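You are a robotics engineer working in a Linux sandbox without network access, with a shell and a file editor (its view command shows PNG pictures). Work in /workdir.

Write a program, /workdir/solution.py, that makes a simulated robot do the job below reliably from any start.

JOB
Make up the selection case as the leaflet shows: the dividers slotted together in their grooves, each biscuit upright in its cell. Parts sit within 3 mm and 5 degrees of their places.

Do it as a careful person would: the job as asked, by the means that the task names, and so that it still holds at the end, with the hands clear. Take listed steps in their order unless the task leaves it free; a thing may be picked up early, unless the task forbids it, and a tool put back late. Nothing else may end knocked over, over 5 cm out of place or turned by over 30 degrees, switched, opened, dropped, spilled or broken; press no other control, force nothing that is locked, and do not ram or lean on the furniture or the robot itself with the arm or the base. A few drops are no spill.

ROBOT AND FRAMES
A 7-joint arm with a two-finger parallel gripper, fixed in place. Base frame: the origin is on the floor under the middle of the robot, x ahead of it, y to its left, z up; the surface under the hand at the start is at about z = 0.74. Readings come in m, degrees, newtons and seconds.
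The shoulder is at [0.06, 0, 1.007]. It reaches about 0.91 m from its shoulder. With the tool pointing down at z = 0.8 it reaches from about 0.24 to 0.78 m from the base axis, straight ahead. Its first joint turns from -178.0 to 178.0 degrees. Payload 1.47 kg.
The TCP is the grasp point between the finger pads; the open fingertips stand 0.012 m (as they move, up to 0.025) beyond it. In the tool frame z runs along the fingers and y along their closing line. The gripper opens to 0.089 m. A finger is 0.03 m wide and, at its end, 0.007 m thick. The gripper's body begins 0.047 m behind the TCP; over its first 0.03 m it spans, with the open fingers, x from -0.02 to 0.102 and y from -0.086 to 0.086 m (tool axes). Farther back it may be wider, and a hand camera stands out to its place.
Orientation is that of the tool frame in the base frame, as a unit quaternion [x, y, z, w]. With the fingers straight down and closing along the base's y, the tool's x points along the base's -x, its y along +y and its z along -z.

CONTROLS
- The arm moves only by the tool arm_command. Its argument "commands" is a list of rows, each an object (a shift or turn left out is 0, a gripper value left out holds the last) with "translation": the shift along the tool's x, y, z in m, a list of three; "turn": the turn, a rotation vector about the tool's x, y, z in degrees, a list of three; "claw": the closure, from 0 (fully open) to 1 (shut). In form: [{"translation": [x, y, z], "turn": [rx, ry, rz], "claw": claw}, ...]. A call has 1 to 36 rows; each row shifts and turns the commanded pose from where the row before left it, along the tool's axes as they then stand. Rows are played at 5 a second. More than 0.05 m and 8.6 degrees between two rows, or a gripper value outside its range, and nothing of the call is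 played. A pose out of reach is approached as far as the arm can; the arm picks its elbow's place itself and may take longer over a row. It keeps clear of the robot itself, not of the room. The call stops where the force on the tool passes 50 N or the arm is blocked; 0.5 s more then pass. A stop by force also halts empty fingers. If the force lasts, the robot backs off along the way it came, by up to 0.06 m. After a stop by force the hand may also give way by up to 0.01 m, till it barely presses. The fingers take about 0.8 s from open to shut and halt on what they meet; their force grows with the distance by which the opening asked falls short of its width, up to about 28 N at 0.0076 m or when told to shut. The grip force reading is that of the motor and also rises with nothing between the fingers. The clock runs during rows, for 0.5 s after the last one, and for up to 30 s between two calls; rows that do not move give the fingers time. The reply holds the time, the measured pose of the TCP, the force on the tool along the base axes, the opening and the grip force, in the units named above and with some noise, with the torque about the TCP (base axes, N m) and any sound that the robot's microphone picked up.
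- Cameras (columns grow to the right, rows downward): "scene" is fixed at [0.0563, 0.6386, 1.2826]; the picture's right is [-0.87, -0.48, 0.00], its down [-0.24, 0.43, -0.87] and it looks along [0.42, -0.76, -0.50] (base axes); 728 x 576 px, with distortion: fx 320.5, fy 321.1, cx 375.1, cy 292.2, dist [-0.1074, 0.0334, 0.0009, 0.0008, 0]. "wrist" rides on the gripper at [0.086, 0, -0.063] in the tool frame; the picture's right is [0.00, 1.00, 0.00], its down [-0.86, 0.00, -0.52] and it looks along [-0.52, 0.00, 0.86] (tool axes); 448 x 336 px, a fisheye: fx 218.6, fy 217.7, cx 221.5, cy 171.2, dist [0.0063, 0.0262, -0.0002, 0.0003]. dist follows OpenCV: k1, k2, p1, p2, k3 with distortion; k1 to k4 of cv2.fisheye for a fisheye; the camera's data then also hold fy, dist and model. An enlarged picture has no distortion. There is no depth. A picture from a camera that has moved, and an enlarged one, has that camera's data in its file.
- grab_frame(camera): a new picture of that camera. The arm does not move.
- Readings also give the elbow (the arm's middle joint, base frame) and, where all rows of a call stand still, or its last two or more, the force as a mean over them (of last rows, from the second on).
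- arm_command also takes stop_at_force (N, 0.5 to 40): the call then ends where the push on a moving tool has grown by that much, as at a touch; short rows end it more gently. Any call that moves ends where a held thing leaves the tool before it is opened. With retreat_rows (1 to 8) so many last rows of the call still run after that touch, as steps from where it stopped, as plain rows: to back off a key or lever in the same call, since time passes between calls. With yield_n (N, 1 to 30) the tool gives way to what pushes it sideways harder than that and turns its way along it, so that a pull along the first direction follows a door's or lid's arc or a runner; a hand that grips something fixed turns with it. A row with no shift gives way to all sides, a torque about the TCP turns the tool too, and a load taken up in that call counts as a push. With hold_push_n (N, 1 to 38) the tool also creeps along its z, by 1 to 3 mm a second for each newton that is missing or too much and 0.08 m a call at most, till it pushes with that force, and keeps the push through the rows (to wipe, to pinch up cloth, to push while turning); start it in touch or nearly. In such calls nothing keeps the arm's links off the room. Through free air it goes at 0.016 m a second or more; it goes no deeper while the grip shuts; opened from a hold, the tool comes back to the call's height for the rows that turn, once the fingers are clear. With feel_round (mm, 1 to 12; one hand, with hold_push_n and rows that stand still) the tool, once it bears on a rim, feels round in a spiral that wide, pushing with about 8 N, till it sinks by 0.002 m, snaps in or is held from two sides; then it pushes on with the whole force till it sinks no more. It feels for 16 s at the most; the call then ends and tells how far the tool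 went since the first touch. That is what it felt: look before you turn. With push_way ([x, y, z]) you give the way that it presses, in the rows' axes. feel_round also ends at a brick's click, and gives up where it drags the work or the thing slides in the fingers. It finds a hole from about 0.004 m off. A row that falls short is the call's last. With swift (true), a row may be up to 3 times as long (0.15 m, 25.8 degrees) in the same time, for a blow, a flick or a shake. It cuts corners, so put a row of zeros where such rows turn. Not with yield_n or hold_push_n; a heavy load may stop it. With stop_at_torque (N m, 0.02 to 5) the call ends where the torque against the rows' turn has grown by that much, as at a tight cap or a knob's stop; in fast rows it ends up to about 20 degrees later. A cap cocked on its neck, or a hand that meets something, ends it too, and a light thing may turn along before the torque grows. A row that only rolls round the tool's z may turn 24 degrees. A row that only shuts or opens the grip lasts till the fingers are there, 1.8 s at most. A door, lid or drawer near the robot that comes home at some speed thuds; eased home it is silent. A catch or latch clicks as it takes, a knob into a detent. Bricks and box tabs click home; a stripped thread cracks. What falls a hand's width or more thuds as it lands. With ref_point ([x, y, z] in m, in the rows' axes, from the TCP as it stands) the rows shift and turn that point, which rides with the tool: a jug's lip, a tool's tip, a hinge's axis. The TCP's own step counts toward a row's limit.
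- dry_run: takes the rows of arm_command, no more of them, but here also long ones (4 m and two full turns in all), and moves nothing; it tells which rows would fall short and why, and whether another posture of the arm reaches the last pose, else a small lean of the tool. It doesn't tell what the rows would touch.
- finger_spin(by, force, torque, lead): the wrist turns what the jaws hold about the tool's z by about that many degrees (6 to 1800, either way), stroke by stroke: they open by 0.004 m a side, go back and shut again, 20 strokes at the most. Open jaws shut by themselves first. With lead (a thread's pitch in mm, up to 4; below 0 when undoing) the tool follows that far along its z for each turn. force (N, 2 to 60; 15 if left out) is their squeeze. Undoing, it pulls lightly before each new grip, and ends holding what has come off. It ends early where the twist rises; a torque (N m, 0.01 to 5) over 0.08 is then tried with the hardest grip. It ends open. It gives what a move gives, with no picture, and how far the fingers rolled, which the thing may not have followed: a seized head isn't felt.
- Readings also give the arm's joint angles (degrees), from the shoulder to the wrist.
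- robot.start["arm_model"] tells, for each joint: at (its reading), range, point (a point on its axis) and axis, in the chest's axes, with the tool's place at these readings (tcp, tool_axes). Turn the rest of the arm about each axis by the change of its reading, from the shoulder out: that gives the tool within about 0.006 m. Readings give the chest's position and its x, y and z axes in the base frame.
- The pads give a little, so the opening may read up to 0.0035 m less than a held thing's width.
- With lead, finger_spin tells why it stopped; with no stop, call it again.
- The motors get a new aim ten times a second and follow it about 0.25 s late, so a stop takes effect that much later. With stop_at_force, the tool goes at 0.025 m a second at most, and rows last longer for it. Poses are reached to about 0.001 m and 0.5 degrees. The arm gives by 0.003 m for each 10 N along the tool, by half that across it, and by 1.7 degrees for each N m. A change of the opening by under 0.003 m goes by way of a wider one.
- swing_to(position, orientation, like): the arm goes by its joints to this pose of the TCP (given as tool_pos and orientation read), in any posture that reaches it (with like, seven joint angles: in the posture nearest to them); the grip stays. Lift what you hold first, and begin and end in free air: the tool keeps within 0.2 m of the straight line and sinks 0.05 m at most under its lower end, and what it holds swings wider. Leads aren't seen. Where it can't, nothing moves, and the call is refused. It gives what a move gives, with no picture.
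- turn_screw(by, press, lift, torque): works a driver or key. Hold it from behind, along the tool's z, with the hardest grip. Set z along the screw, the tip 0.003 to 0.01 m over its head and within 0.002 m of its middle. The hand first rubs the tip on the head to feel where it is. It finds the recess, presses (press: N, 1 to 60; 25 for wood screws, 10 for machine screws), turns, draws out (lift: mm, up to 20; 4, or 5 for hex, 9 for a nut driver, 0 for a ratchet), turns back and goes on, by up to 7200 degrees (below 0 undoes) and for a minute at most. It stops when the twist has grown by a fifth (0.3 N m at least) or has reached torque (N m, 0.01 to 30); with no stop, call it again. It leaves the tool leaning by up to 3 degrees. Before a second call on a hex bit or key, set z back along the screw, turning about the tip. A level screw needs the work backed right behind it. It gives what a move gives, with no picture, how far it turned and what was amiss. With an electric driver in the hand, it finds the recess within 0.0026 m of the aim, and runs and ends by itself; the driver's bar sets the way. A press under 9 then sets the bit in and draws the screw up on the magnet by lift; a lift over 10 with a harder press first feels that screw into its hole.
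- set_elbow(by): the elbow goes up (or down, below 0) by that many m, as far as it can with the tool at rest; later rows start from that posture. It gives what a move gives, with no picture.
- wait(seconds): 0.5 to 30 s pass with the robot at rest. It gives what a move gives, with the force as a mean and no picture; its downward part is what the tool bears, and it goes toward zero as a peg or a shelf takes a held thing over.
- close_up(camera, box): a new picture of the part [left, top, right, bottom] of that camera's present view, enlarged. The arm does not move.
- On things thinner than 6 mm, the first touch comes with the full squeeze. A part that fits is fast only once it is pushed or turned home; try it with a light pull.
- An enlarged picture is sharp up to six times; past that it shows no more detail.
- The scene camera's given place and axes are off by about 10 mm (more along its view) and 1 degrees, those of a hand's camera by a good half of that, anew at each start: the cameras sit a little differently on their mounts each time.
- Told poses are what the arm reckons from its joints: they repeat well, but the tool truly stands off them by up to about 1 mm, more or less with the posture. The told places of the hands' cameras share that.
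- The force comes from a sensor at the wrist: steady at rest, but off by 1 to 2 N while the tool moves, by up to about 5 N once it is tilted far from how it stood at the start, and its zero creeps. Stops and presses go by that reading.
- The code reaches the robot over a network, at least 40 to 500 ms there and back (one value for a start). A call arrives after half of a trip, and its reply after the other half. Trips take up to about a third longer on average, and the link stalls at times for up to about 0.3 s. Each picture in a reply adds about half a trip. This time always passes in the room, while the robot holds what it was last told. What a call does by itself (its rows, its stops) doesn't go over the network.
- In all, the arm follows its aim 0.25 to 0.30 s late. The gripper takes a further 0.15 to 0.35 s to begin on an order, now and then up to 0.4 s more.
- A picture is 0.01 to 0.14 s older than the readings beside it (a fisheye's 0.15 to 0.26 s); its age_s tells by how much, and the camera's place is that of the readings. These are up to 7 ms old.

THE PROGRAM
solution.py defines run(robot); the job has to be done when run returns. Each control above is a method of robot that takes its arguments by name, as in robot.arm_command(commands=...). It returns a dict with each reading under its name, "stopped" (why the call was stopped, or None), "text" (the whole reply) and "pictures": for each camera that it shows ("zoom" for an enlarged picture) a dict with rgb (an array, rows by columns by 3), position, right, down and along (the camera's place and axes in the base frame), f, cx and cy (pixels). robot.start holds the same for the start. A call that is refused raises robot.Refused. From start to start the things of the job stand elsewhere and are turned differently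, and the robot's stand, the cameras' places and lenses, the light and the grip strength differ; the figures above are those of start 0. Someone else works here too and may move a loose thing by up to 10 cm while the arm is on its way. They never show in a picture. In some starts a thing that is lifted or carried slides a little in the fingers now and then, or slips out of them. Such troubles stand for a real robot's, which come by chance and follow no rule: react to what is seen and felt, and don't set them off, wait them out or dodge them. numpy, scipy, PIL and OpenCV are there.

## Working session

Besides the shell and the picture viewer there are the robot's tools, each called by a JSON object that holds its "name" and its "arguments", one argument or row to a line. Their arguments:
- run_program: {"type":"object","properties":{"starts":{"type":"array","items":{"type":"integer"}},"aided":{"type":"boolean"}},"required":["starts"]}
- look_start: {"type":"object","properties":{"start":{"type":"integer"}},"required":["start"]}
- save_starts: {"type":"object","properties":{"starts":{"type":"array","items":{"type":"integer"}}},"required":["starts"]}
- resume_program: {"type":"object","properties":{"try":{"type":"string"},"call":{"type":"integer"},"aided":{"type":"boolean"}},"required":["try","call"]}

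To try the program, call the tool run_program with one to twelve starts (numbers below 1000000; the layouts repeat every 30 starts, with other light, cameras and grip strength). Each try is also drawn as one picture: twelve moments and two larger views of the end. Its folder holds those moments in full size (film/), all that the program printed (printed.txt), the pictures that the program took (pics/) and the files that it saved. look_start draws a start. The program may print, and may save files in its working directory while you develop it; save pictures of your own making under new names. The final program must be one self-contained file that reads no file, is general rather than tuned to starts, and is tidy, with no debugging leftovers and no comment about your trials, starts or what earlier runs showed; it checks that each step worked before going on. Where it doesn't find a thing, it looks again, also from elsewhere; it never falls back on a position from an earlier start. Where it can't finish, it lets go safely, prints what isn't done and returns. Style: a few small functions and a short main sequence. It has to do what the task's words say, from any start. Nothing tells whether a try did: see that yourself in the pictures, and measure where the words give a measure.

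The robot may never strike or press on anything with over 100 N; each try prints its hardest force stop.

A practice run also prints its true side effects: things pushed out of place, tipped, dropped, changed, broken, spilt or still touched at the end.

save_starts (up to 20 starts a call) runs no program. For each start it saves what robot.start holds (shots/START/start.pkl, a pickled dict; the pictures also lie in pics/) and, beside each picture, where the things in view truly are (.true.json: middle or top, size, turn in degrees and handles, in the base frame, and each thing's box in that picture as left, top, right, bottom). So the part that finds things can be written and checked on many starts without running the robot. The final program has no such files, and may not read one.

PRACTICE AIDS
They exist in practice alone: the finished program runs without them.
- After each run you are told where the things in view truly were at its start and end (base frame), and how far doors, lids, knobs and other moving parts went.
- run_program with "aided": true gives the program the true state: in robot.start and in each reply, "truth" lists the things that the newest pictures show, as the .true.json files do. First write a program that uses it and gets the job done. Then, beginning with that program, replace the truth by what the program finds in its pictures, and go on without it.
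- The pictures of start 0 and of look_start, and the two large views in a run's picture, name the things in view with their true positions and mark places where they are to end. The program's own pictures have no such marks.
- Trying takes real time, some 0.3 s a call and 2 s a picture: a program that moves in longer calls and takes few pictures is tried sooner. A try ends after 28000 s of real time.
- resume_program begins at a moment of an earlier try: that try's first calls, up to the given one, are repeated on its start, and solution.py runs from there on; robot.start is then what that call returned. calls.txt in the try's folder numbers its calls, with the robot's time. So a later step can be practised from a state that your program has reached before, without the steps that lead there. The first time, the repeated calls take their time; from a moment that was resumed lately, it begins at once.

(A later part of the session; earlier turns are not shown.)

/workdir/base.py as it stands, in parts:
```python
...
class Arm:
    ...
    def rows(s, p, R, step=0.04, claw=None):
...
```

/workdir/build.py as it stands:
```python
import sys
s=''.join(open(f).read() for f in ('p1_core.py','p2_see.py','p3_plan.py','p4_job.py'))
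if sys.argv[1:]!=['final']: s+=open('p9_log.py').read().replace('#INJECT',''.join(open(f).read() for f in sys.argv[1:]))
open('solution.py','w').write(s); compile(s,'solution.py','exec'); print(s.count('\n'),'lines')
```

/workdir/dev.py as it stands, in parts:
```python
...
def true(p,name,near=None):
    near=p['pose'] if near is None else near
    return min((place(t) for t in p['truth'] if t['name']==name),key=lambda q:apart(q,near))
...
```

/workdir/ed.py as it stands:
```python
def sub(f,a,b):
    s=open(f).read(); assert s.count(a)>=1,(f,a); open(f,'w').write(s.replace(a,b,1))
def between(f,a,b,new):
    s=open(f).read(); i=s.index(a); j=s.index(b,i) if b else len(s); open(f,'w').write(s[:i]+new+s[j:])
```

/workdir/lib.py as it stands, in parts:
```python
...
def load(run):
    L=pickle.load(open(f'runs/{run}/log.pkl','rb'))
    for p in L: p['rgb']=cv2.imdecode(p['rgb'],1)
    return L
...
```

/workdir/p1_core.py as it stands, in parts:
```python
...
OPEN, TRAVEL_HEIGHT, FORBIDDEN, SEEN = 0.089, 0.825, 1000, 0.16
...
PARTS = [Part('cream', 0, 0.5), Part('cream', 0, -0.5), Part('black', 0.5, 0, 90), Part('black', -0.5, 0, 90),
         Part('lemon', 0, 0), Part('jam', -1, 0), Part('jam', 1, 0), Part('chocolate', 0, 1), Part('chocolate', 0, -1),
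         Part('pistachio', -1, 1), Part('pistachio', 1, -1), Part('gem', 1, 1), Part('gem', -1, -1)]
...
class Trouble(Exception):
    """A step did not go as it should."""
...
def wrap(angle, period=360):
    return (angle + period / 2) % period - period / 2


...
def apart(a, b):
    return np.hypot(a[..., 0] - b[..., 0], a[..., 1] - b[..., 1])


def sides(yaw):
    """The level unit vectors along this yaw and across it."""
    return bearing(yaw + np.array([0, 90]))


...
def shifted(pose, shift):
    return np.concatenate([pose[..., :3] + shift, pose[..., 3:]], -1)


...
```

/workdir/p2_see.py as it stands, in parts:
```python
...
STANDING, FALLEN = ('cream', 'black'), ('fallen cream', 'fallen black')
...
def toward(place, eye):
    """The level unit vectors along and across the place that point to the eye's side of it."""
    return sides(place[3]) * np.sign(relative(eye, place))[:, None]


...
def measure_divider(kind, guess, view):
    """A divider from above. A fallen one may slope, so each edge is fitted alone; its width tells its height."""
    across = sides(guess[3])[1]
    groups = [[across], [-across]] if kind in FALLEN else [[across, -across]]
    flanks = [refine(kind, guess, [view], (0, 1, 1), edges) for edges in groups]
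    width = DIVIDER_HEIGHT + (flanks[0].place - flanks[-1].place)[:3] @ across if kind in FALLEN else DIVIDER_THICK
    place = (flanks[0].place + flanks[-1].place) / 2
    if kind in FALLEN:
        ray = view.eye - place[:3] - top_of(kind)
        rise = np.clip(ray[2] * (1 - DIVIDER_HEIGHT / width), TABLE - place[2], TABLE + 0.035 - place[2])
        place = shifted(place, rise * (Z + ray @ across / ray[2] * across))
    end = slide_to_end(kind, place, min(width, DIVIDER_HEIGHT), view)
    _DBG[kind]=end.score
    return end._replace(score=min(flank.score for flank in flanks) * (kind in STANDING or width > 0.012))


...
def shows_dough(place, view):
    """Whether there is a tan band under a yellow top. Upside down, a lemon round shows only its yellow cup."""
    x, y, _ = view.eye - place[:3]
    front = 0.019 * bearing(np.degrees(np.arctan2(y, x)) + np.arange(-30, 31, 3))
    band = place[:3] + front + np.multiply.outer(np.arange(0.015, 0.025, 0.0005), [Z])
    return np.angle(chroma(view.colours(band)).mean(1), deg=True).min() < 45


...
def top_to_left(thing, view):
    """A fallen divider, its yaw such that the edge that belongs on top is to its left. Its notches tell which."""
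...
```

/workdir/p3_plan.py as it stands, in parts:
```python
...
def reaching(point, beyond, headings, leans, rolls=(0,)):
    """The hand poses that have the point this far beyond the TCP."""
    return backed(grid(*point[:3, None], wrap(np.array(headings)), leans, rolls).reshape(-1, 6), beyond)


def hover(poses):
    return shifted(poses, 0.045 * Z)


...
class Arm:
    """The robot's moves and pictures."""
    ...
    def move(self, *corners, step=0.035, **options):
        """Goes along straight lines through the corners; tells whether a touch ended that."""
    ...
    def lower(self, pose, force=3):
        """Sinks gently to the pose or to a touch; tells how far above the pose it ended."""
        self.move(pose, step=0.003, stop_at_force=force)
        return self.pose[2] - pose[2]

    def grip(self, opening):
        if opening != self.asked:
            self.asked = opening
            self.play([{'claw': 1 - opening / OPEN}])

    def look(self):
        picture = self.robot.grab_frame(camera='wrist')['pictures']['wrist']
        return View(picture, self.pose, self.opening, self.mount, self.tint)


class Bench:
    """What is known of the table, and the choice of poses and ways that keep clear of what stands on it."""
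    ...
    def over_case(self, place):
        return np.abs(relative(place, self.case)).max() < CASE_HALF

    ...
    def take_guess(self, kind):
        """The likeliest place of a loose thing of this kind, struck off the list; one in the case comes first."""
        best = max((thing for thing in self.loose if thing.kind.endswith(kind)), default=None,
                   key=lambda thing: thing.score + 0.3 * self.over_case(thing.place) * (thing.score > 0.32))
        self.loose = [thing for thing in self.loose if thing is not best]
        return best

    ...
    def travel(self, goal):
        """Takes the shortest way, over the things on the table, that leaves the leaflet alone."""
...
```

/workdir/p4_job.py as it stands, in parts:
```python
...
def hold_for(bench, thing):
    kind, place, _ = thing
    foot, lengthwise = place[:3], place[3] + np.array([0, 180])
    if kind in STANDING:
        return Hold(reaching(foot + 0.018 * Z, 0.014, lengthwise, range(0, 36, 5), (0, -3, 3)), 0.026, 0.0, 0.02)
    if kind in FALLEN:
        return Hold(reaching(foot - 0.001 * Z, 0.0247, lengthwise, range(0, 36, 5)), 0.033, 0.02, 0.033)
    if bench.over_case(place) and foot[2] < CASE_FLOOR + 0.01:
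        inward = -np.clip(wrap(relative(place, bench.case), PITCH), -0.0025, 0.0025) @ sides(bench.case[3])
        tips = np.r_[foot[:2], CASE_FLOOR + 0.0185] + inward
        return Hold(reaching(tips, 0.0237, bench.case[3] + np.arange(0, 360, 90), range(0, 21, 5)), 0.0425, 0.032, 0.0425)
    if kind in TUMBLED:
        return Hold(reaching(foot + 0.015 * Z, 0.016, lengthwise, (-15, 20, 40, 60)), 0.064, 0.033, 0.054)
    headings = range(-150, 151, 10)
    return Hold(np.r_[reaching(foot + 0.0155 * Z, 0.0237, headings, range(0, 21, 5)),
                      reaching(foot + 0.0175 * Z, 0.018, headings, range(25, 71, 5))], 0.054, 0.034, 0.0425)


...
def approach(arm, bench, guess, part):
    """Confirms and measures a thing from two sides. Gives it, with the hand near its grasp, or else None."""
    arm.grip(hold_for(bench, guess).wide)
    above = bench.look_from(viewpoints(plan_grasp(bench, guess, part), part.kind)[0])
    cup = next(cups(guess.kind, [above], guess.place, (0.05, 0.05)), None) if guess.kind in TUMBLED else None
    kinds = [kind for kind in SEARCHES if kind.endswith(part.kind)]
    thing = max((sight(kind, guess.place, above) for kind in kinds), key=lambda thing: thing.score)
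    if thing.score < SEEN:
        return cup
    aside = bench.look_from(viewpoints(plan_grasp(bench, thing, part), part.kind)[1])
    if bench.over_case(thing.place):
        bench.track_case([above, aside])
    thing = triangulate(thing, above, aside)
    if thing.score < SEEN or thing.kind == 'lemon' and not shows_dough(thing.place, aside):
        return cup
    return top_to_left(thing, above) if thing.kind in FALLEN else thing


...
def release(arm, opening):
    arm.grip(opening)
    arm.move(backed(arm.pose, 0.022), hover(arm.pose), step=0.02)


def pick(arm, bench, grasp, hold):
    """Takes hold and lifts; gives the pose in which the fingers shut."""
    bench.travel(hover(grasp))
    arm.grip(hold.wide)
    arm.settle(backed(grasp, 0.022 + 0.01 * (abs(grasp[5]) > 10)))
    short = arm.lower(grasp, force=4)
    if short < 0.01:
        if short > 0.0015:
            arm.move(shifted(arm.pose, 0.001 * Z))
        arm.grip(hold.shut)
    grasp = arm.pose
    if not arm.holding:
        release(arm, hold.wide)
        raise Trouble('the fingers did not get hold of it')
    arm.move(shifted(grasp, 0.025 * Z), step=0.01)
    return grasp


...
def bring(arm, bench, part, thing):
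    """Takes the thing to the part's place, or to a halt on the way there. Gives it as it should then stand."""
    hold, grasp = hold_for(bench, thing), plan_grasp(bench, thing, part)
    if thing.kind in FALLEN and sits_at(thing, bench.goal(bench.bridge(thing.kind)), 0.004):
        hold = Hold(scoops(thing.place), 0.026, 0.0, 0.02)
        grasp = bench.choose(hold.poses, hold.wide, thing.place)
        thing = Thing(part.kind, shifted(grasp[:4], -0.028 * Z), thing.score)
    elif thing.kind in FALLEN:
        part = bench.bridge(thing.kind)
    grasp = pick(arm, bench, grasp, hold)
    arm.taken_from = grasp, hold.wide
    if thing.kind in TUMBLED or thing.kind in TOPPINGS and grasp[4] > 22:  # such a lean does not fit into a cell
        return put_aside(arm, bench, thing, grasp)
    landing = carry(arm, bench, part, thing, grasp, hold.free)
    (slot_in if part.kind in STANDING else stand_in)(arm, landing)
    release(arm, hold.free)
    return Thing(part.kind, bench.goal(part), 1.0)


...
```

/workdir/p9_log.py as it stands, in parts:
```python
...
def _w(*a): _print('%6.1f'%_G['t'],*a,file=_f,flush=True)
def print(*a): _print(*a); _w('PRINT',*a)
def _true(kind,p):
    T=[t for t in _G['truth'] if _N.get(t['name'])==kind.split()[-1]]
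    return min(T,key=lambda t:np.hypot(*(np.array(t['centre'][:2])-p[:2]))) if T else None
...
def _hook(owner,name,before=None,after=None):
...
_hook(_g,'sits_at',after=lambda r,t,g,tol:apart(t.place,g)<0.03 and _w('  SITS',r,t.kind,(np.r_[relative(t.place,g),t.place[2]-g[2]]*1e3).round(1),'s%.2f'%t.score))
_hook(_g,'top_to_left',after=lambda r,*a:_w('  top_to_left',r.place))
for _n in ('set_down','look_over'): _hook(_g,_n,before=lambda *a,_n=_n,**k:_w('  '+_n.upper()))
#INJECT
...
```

```bash
cd /workdir && python3 - <<'E'
import glob,re,numpy as np
np.set_printoptions(suppress=True,precision=0)
n=0
for f in sorted(glob.glob('runs/0[01]*/trace.txt')):
    T=open(f).read().split('\n'); pk=None
    if not any('END' in l for l in T): continue
    n+=1; k=0
    for i,l in enumerate(T):
        if 'INSTALL' in l: part=l.split("'")[1] if "'" in l else l
        if ' picked' in l:
            pk=np.array(re.search(r'\[(.*?)\]',l)[1].split(),float); t0=float(l[:6]); k+=1
        if ' STOP' in l and 'left the tool' in l:
            p=np.array(re.search(r'\[(.*?)\]',l)[1].split(','),float)
            if part in('cream','black'): print(f[5:-10],k,part,'dt %.1f'%(float(l[:6])-t0),(p-pk[:3])*1e3)
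print(n)
E
python3 - <<'E'
import glob,json,numpy as np
for s in range(0,20):
    f=glob.glob(f'/workdir/shots/{s}/pics/*scene*.true.json')
    if not f: continue
    T=json.load(open(f[0])); T=T if isinstance(T,list) else T.get('things',T)
    try:
        c=[t for t in T if t['name']=='selection case'][0]; key=[k for k in c if k in('centre','middle')][0]
        d=[t for t in T if 'divider' in t['name'] and 'rack' not in t['name']]
        y=np.radians(d[0]['yaw']); n=np.array([-np.sin(y),np.cos(y)]); m=np.mean([t[key][:2] for t in d],0); w=np.array(c[key][:2])-m; n*=np.sign(n@w)
        print(s,''.join(t['name'][0] for t in sorted(d,key=lambda t:-n@t[key][:2])),'ang %.0f'%np.degrees(np.arccos(n@w/np.linalg.norm(w))),'dist %.2f'%np.linalg.norm(w),end=' | ')
    except Exception as e: print(s,e)
E
```

```text
014_start31 3 black dt 1.0 [ 0.  1. 24.]
014_start37 1 cream dt 2.3 [ 111. -188.   45.]
0 ccbb ang 60 dist 0.27 | 1 bbcc ang 83 dist 0.22 | 2 ccbb ang 82 dist 0.24 | 3 ccbb ang 76 dist 0.27 | 4 ccbb ang 62 dist 0.25 | 5 bbcc ang 68 dist 0.26 | 6 ccbb ang 47 dist 0.26 | 7 bbcc ang 78 dist 0.28 | 8 ccbb ang 58 dist 0.27 | 9 ccbb ang 90 dist 0.24 | 10 bbcc ang 82 dist 0.26 | 11 ccbb ang 83 dist 0.23 | 12 bbcc ang 73 dist 0.28 | 13 bbcc ang 72 dist 0.28 | 14 ccbb ang 90 dist 0.23 | 15 bbcc ang 76 dist 0.25 | 16 bbcc ang 70 dist 0.27 | 17 ccbb ang 76 dist 0.24 | 18 bbcc ang 83 dist 0.30 | 19 bbcc ang 77 dist 0.26 | Traceback (most recent call last):
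  File "<stdin>", line 14, in <module>
TypeError: 'NoneType' object is not subscriptable
```

```bash
cd /workdir && grep -h -B1 "STOP" runs/01[2-5]*/trace.txt | grep -v "^--" | cut -c1-150 | grep -A1 "picked.* 0.00[0-9]* " | grep -v "^--" | head -40; grep -c "left the tool\|slipped out" runs/01[2-5]*/printed.txt | tr '\n' ' ' | sed 's/runs\///g;s/\/printed.txt//g'; grep -h "left the tool\|slipped out" runs/0*/printed.txt | grep -i "cream\|black" | cut -c1-80
```

```text
  42.3   picked [  0.4595   0.489    0.7805 -69.3179  -0.0651   0.0942] 0.0039 26.2
  44.6 STOP stopped in row 9: the held thing left the tool; the commanded pose is now the me [0.5706, 0.3013, 0.8255] 0.0
 158.1   picked [ 0.5709  0.4878  0.7818 83.191  -0.      0.    ] 0.004 25.7
 160.3 STOP stopped in row 8: the held thing left the tool; the commanded pose is now the me [0.5922, 0.3362, 0.8304] 0.0
 280.1   picked [  0.6265   0.3637   0.7799 -60.0014   0.0992   0.0573] 0.004 21.8
 282.8 STOP stopped in row 10: the held thing left the tool; the commanded pose is now the m [0.5487, 0.135, 0.8353] 0.0
012_start30:0 012_start31:1 012_start33:0 012_start35:0 012_start36:0 012_start37:1 012_start38:0 012_start39:0 012_start40:0 012_start44:0 012_start46:1 012_start48:0 013_start61:0 013_start66:0 013_start75:0 014_start31:2 014_start32:1 014_start33:3 014_start34:1 014_start35:0 014_start37:1 014_start40:0 014_start41:2 014_start42:0 014_start46:0 014_start48:0 014_start49:0 015_start31:1 015_start34:2 015_start43:0 015_start45:0 015_start47:0 015_start48:0 015_start49:0 015_start60:3 black divider for place (0.5, 0): stopped in row 1: the held thing left the tool
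cream divider for place (0, 0.5): stopped in row 9: the held thing left the tool
cream divider for place (0, 0.5): stopped in row 5: the held thing left the tool
cream divider for place (0, -0.5): stopped in row 8: the held thing left the too
black divider for place (0.5, 0): stopped in row 5: the held thing left the tool
black divider for place (-0.5, 0): stopped in row 10: the held thing left the to
black divider for place (0.5, 0): stopped in row 1: the held thing left the tool
```

```bash
cd /workdir && grep "lower" runs/015_start31/trace.txt | sed -n 4,12p; grep -A12 top_to_left runs/014_start37/trace.txt | grep -v sight | cut -c1-170 | head -40
```

```text
 202.5    lower [ 0.9 -0.7 13.7] [0.0, -0.3, -0.4]
 243.0    lower [ 0.7  0.6 14. ] [0.0, -0.2, 0.0]
 283.9    lower [-0.2 -0.3 14.5] [-0.4, -0.4, 0.2]
 324.7    lower [ 0.5  0.2 14.3] [0.1, 0.0, 0.4]
 365.9    lower [ 0.7  0.3 14.4] [-0.1, -0.7, 0.5]
 407.3    lower [ 0.5 -0.1 14. ] [-0.1, -0.7, 0.8]
 448.8    lower [ 0.8 -0.8 13.1] [0.2, -0.7, 0.2]
 488.6    lower [ 0.2 -0.7 14.4] [0.0, -0.6, 0.3]
 529.1    lower [ 0.7 -0.4 13.5] [0.1, -0.6, 0.7]
  79.2   top_to_left [  0.4858   0.4189   0.77   -78.5   ]
  80.7   measure 13 install fallen cream [  0.4854   0.4195   0.7684 -78.6   ] s0.24 err [-0.6  3.5 28.4] dyaw -0.6 tilt 89
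  86.0    lower [ 1.2 -0.  -0.5] [-0.1, 0.2, 0.3]
  90.4 PRINT cream divider for place (0, 0.5): the fingers did not get hold of it
  90.4 scan
 103.9   measure 17 scan case [0.6295 0.2561 0.74   2.65  ] s0.23 err [-0.5  0.1  0. ] dyaw 89.7 tilt 0
 103.9 loose cre(0.42,0.47)0.38 cre(0.49,0.41)0.22 cre(0.61,-0.19)0.19 cre(0.65,0.23)0.19 bla(0.54,0.52)0.58 bla(0.50,0.50)0.58 bla(0.64,-0.18)0.44 bla(0.51,0.41)0.42 fal
 121.9   top_to_left [  0.4865   0.4191   0.77   -78.45  ]
 123.4   measure 19 install fallen cream [  0.4857   0.4194   0.7684 -78.55  ] s0.22 err [-0.3  3.4 28.4] dyaw -0.5 tilt 89
 127.5    lower [0.1 0.5 0.2] [0.0, 0.3, 0.3]
 131.8 PRINT cream divider for place (0, 0.5): the fingers did not get hold of it
 131.8 scan
 145.4   measure 23 scan case [0.6295 0.2563 0.74   2.75  ] s0.22 err [-0.5  0.3  0. ] dyaw 89.8 tilt 0
 145.4 loose cre(0.42,0.47)0.38 cre(0.49,0.41)0.21 cre(0.69,0.24)0.20 cre(0.65,0.24)0.19 bla(0.50,0.50)0.58 bla(0.54,0.52)0.58 bla(0.51,0.41)0.42 bla(0.49,0.00)0.41 falen
 163.7   top_to_left [  0.4865   0.4171   0.748  102.05  ]
 165.4   measure 25 install fallen cream [  0.4862   0.4182   0.7562 102.05  ] s0.23 err [ 0.2  2.2 16.2] dyaw 0.1 tilt 89
 170.3    lower [0.6 0.2 2.3] [-0.2, -0.3, 0.8]
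 174.9   picked [  0.4866   0.4185   0.7832 -77.6597  -0.0719   0.0893] 0.0239 13.4
 177.5   measure 26 install case [ 0.63    0.2561  0.74   92.65  ] s0.39 err [-0.   0.1  0. ] dyaw -0.4 tilt 0
 183.2    lower [-0.3 -0.4  1. ] [0.1, 0.4, 2.2]
 188.0   top_to_left [ 0.6432  0.2535  0.77   92.75  ]
 189.7   measure 28 install case [ 0.6302  0.2561  0.74   92.65  ] s0.42 err [0.2 0.1 0. ] dyaw -0.4 tilt 0
 189.7   measure 28 install fallen cream [ 0.6434  0.2533  0.7727 92.75  ] s0.55 err [ 1.4 -0.7  2.7] dyaw -0.2 tilt 90
 189.7   SITS True fallen cream [-3.4  0.5  2.7] s0.55
 200.2    lower [-0.2 -0.3 -0. ] [0.0, 0.1, 0.4]
 203.2   picked [  0.6332   0.2523   0.792  -86.4753   0.8631  45.4954] 0.0039 25.8
 206.0   measure 29 install case [ 0.6291  0.2568  0.74   92.6   ] s0.46 err [ 0.1 -0.2  0. ] dyaw 0.6 tilt 0
 211.5    lower [-0.1 -0.1  5.7] [-0.3, 0.3, -0.1]
 219.2   measure 31 install case [ 0.6289  0.257   0.74   92.5   ] s0.45 err [-0.1 -0.   0. ] dyaw 0.5 tilt 0
 219.2   measure 31 install cream [ 0.5979  0.2554  0.7469 92.6   ] s0.57 err [ 0.9 -0.6  0.9] dyaw -0.4 tilt 0
 219.2   SITS True cream [-0.2 -0.   0.9] s0.57
```

```bash
cd /workdir && grep -n "left the tool" runs/015_start31/calls.txt runs/014_start37/calls.txt | cut -c1-200; sed -n 1,3p runs/014_start37/calls.txt | cut -c1-200; awk '$0 ~ /4[45]\.[0-9]/' runs/014_start37/calls.txt | head -4 | cut -c1-160;  grep -E " 16[01]\.[0-9]" runs/015_start31/calls.txt | head -3 | cut -c1-160
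cat > inj_drag.py <<'E'
def run(robot):
    arm=Arm(robot); bench=Bench(arm); arm.asked=0.0
    def tr():
        arm.look(); return max((t for t in _G['truth'] if 'divider' in t['name'] and t['name'] in _N),key=lambda t:t['tilt'])
    arm.grip(0.033); bench.travel(np.array([0.5,0.35,0.98,90,0,0]))
    t=tr(); print(t)
    for k,(press,d) in enumerate(((0.001,0.02),(0.002,0.02),(0.004,-0.01))):
        c=np.array(t['centre']); h=wrap(t['yaw']-60,180)+60
        B=min((np.array(q['centre']) for q in _G['truth'] if q['name']=='black divider'),key=lambda q:apart(q,c))
        across=sides(h)[1]*np.sign(sides(h)[1]@(c-B))
        g=reaching(c,0.0243,[h],[0])[0]
        if k==0:
            bench.travel(hover(g)); a=robot.wait(seconds=0.5); s=arm.lower(shifted(g,-0.005*Z),force=4); b=arm.reading; arm.move(shifted(arm.pose,-0.0015*Z)); e=arm.reading
            print('short',s,'across',across,[(x['ft_force'],x['torque']) for x in (a,b,e)]); print(b['text'])
        bench.travel(hover(g)); arm.grip(0.0)
        s=arm.lower(shifted(g,-0.005*Z)); arm.move(shifted(arm.pose,-press*Z)); f=arm.reading['ft_force']
        arm.move(shifted(arm.pose,d*across),step=0.004); print('drag',s,f,arm.reading['ft_force'])
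        bench.travel(shifted(g,0.12*Z)); arm.grip(0.06); t=tr(); print('moved',(np.array(t['centre'])-c)@across,t['yaw'],t['tilt'])
E
python3 - <<'E'
from ed import *
sub('p2_see.py','''    _DBG[kind]=end.score
    return end._replace(score=min(flank.score for flank in flanks) * (kind in STANDING or width > 0.012))''','''    score = min(1.5 * end.score, *(flank.score for flank in flanks)) - 0.1
    return end._replace(score=score if kind in STANDING or width > 0.012 else 0.0)''')
E
python3 build.py inj_drag.py
```

```text
1 2.9 s swing_to
2 5.0 s arm_command
3 5.1 s grab_frame
23 44.6 s arm_command
67 145.4 s arm_command
68 145.4 s grab_frame
124 245.0 s arm_command
74 160.3 s arm_command
1080 lines
```

{"name": "resume_program", "arguments": {
  "try": "015_start31",
  "call": 75,
  "aided": true
}}

```text
start 31: the program ran to its end; ended at 222 s after 32 calls; force stops 0; side effects: none; picture: runs/016_start31/film.png
truly, at the start (base frame, m): selection case middle [0.594, 0.262, 0.755], turned -94.0 degrees; cream divider middle [0.533, 0.494, 0.76], turned -97.0 degrees; cream divider middle [0.572, 0.489, 0.76], turned -97.0 degrees; black divider middle [0.612, 0.484, 0.76], turned -97.0 degrees; black divider middle [0.652, 0.48, 0.76], turned -97.0 degrees; iced gem middle [0.428, 0.309, 0.754], turned 7.0 degrees; chocolate cup middle [0.356, 0.217, 0.754], turned -145.0 degrees; pistachio macaron middle [0.508, 0.075, 0.757], turned 169.0 degrees; jam drop middle [0.587, -0.146, 0.754], turned -158.0 degrees; lemon round middle [0.729, -0.124, 0.754], turned 49.0 degrees; jam drop middle [0.374, 0.059, 0.754], turned -135.0 degrees; pistachio macaron middle [0.764, -0.036, 0.754], turned 180.0 degrees; chocolate cup middle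 [0.434, -0.073, 0.754], turned -74.0 degrees; iced gem middle [0.607, 0.052, 0.757], turned 152.0 degrees; baking tray middle [0.593, -0.002, 0.744], turned -90.0 degrees
truly, at the end (base frame, m): selection case middle [0.594, 0.262, 0.755], turned -94.0 degrees; cream divider middle [0.564, 0.264, 0.758], turned -94.0 degrees; cream divider middle [0.588, 0.471, 0.759], turned -97.0 degrees; black divider middle [0.61, 0.485, 0.76], turned -97.0 degrees; black divider middle [0.65, 0.48, 0.76], turned -97.0 degrees; iced gem middle [0.428, 0.309, 0.754], turned 7.0 degrees; chocolate cup middle [0.356, 0.217, 0.754], turned -145.0 degrees; pistachio macaron middle [0.508, 0.075, 0.757], turned 169.0 degrees; jam drop middle [0.587, -0.146, 0.754], turned -158.0 degrees; lemon round middle [0.729, -0.124, 0.754], turned 49.0 degrees; jam drop middle [0.374, 0.059, 0.754], turned -135.0 degrees; pistachio macaron middle [0.764, -0.036, 0.754], turned 180.0 degrees; chocolate cup middle [0.434, -0.073, 0.754], turned -74.0 degrees; iced gem middle [0.607, 0.052, 0.757], turned 152.0 degrees; divider rack middle [0.591, 0.487, 0.748], turned -97.0 degrees; timer knob middle [0.588, 0.661, 0.748], turned -50.0 degrees
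{'name': 'cream divider', 'centre': [0.586, 0.47, 0.759], 'size': [0.189, 0.004, 0.024], 'yaw': -97.0, 'tilt': 90, 'foot_top_z': [0.757, 0.761]}
short 0.018199999999999994 across [-0.9925  0.1219  0.    ] [([0.0, -0.3, -0.2], [0.05, 0.0, 0.01]), ([-0.1, 0.0, -0.1], [0.05, -0.02, 0.03]), ([0.4, -1.0, 1.3], [0.01, 0.01, 0.0])]
time_s: 174.0
tool_pos: [0.5877, 0.4699, 0.7965]
orientation: [0.748, 0.664, 0.001, 0.0]
ft_force: [-0.1, 0.0, -0.1]
torque: [0.05, -0.02, 0.03]
gripper_width: 0.0328
grasp_force: 0.1
joint angles: [34.5, 62.8, 15.8, 49.7, -15.0, 68.9, -35.9]
elbow: [0.2859, 0.1721, 1.0959]
joints allow a turn about the tool's z of: [230.0, -150.0]
chest position: [-0.0001, 0.0001, 1.0071]
chest axes: [[1.0, 0.0, 0.0], [0.0, 1.0, 0.0], [0.0, 0.0, 1.0]]
stopped in row 14: the force on the tool changed by as much as was asked; the commanded pose now lies on the row's line, as far along as the tool got
drag 0.007000000000000006 [0.4, 0.1, 1.8] [1.1, -1.1, 2.3]
moved 0.008062238556535732 -97.0 90
drag 0.006900000000000017 [-0.5, -0.3, 2.6] [-0.1, -0.2, -0.4]
moved 0.0 -97.0 90
drag 0.006900000000000017 [-1.2, -1.2, 4.6] [-1.4, 0.1, 4.4]
moved -0.009925461516413228 -97.0 90
```

{"name": "resume_program", "arguments": {
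  "try": "014_start37",
  "call": 24,
  "aided": true
}}

```text
start 37: the program ran to its end; ended at 104 s after 32 calls; force stops 0; side effects: none; picture: runs/017_start37/film.png
truly, at the start (base frame, m): selection case middle [0.63, 0.256, 0.755], turned -87.0 degrees; cream divider middle [0.422, 0.475, 0.76], turned -70.0 degrees; cream divider middle [0.459, 0.489, 0.76], turned -70.0 degrees; black divider middle [0.497, 0.503, 0.76], turned -70.0 degrees; black divider middle [0.534, 0.517, 0.76], turned -70.0 degrees; iced gem middle [0.527, 0.069, 0.757], turned 131.0 degrees; chocolate cup middle [0.343, 0.077, 0.754], turned 148.0 degrees; pistachio macaron middle [0.59, 0.002, 0.757], turned -96.0 degrees; jam drop middle [0.561, -0.077, 0.757], turned -150.0 degrees; lemon round middle [0.809, -0.048, 0.754], turned 48.0 degrees; jam drop middle [0.407, -0.048, 0.754], turned -66.0 degrees; pistachio macaron middle [0.38, 0.184, 0.754], turned 172.0 degrees; chocolate cup middle [0.604, 0.062, 0.757], turned 90.0 degrees; iced gem middle [0.657, -0.038, 0.757], turned -98.0 degrees; baking tray middle [0.593, -0.002, 0.744], turned -90.0 degrees
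truly, at the end (base frame, m): selection case middle [0.63, 0.256, 0.755], turned -87.0 degrees; cream divider middle [0.422, 0.475, 0.76], turned -70.0 degrees; cream divider middle [0.491, 0.416, 0.757], turned -82.0 degrees; black divider middle [0.497, 0.503, 0.76], turned -70.0 degrees; black divider middle [0.534, 0.517, 0.76], turned -70.0 degrees; iced gem middle [0.527, 0.069, 0.757], turned 131.0 degrees; chocolate cup middle [0.343, 0.077, 0.754], turned 148.0 degrees; pistachio macaron middle [0.59, 0.002, 0.757], turned -96.0 degrees; jam drop middle [0.561, -0.077, 0.757], turned -150.0 degrees; lemon round middle [0.809, -0.048, 0.754], turned 48.0 degrees; jam drop middle [0.407, -0.048, 0.754], turned -66.0 degrees; pistachio macaron middle [0.38, 0.184, 0.754], turned 172.0 degrees; chocolate cup middle [0.604, 0.062, 0.757], turned 90.0 degrees; iced gem middle [0.657, -0.038, 0.757], turned -98.0 degrees; divider rack middle [0.478, 0.496, 0.748], turned -70.0 degrees; fuse cap middle [0.528, 0.661, 0.751], turned 90.0 degrees
{'name': 'cream divider', 'centre': [0.486, 0.416, 0.757], 'size': [0.189, 0.004, 0.024], 'yaw': -78.0, 'tilt': 89, 'foot_top_z': [0.74, 0.775]}
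short 0.005900000000000016 across [-0.9781 -0.2079  0.    ] [([-0.3, 0.4, -0.1], [-0.05, -0.04, 0.01]), ([-0.2, -0.1, 1.0], [-0.01, -0.01, 0.0]), ([0.2, 0.2, 2.3], [0.01, -0.01, 0.01])]
time_s: 60.7
tool_pos: [0.487, 0.4161, 0.7822]
orientation: [0.631, 0.776, 0.0, -0.001]
ft_force: [-0.2, -0.1, 1.0]
torque: [-0.01, -0.01, 0.0]
gripper_width: 0.0328
grasp_force: 0.1
joint angles: [38.5, 37.4, 6.8, 96.4, -5.6, 46.6, -54.1]
elbow: [0.228, 0.1409, 1.208]
joints allow a turn about the tool's z of: [260.0, -150.0]
chest position: [-0.0002, -0.0, 1.0073]
chest axes: [[1.0, 0.0, 0.0], [0.0, 1.0, 0.0], [0.0, 0.0, 1.0]]
stopped in row 17: the force on the tool changed by as much as was asked; the commanded pose now lies on the row's line, as far along as the tool got
drag 0.009600000000000053 [0.2, 0.2, 2.3] [0.8, -0.2, 3.4]
moved 0.004120502093752985 -80.0 88
drag 0.009399999999999964 [-0.1, 0.6, 3.1] [0.0, 0.4, 0.1]
moved 0.00017364817766693063 -82.0 88
drag 0.009500000000000064 [-1.2, -0.9, 6.4] [-1.6, 0.3, 5.6]
moved -0.009190758820594272 -82.0 88
```

```bash
cd /workdir && python3 - <<'E'
from ed import *
f='p4_job.py'
sub(f,'''    if thing.score < SEEN:
        return cup
    aside''','''    if thing.score < SEEN:
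        return cup
    if thing.kind in FALLEN:
        return top_to_left(thing, above)
    aside''')
sub(f,'''    if thing.score < SEEN or thing.kind == 'lemon' and not shows_dough(thing.place, aside):
        return cup
    return top_to_left(thing, above) if thing.kind in FALLEN else thing
''','''    upright = thing.kind != 'lemon' or shows_dough(thing.place, aside)
    return thing if thing.score >= SEEN and upright else cup
''')
sub(f,'reaching(foot - 0.001 * Z, 0.0247','reaching(foot - 0.004 * Z, 0.0247')
sub(f,'''    if short < 0.01:
        if short > 0.0015:''','''    if short < 0.014:
        if short > 0.0015:''')
sub(f,'''        release(arm, hold.wide)
        raise Trouble('the fingers did not get hold of it')
    arm.move(shifted(grasp, 0.025 * Z), step=0.01)
    return grasp
''','''        return release(arm, hold.wide)
    arm.taken_from = grasp, hold.wide
    arm.move(shifted(grasp, 0.025 * Z), step=0.01)
    return grasp


def drag_clear(arm, bench, place, grasp):
    """Draws a fallen divider, with the fingertips on its face, away from what stands nearest beside it."""
    tall = [bench.case] + [thing.place for thing in bench.loose if thing.kind in STANDING and thing.score > 0.45]
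    away = -toward(place, min(tall, key=lambda other: apart(other, place)))[1]
    arm.grip(0.0)
    arm.lower(shifted(grasp, -0.01 * Z))
    pressed = shifted(arm.pose, -0.004 * Z)
    arm.move(pressed, shifted(pressed, 0.014 * away), step=0.003)
    arm.move(hover(arm.pose))
''')
sub(f,'''gives the pose in which the fingers shut."""''','''gives the pose in which the fingers shut, or None if they came away empty."""''')
sub(f,'''    grasp = pick(arm, bench, grasp, hold)
    arm.taken_from = grasp, hold.wide
''','''    aim, grasp = grasp, pick(arm, bench, grasp, hold)
    if grasp is None:
        if thing.kind in FALLEN:
            drag_clear(arm, bench, thing.place, aim)
        raise Trouble('the fingers did not get hold of it')
''')
sub('p3_plan.py','''one in the case comes first."""
        best = max((thing for thing in self.loose if thing.kind.endswith(kind)), default=None,
                   key=lambda thing: thing.score + 0.3 * self.over_case(thing.place) * (thing.score > 0.32))
''','''one that was dropped comes first."""
        def urgency(thing):
            return thing.score + 0.3 * (thing.score > 0.32 and (thing.kind in FALLEN or self.over_case(thing.place)))

        best = max((thing for thing in self.loose if thing.kind.endswith(kind)), key=urgency, default=None)
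''')
sub('p9_log.py',"('set_down','look_over')","('set_down','look_over','drag_clear')")
sub('p9_log.py',"lambda r,*a:_w('  top_to_left',r.place)","lambda r,*a:_w('  top_to_left',r.place,{k:v for k,v in (_true(r.kind,r.place) or {}).items() if k in('tilt','foot_top_z')})")
E
cat > inj_drop.py <<'E'
_rng=None; _play=Arm.play; _G['drop']=None; _G['dropped']=set()
def _after_grip(r,arm,opening):
    global _rng
    _rng=_rng or np.random.default_rng(int(arm.robot.start['pictures']['wrist']['rgb'].sum())+_SEED)
    p=_G.get('part')
    if _G['tag'].endswith('/pick') and arm.holding and p not in _G['dropped'] and p.kind in _DROP:
        _G['dropped'].add(p); _G['drop']=int(_rng.integers(2,14))
_hook(Arm,'grip',after=_after_grip)
def _play2(arm,rows,**o):
    k=_G['drop']
    if k is None: return _play(arm,rows,**o)
    if k>=len(rows)-2 and _G['tag'].endswith('/pick'):
        _G['drop']=k-(len(rows)-2); return _play(arm,rows,**o)
    k=min(k,len(rows)-1); _G['drop']=None; rows=[dict(r) for r in rows[:k+3]]; rows[k]['claw']=1-(arm.opening+0.007)/OPEN
    _play(arm,rows+[{},{}]); _play(arm,[{'claw':1-arm.asked/OPEN}]); arm.look()
    t=_true(_G['part'].kind,arm.pose); _w('DROPPED',k,t and (t['centre'],t['yaw'],t['tilt'],t['foot_top_z']))
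    raise Trouble('injected drop')
Arm.play=_play2
E
cat > inj_div.py <<'E'
_DROP=STANDING; _SEED=0; del PARTS[4:]
E
python3 build.py inj_div.py inj_drop.py
```

```text
1098 lines
```

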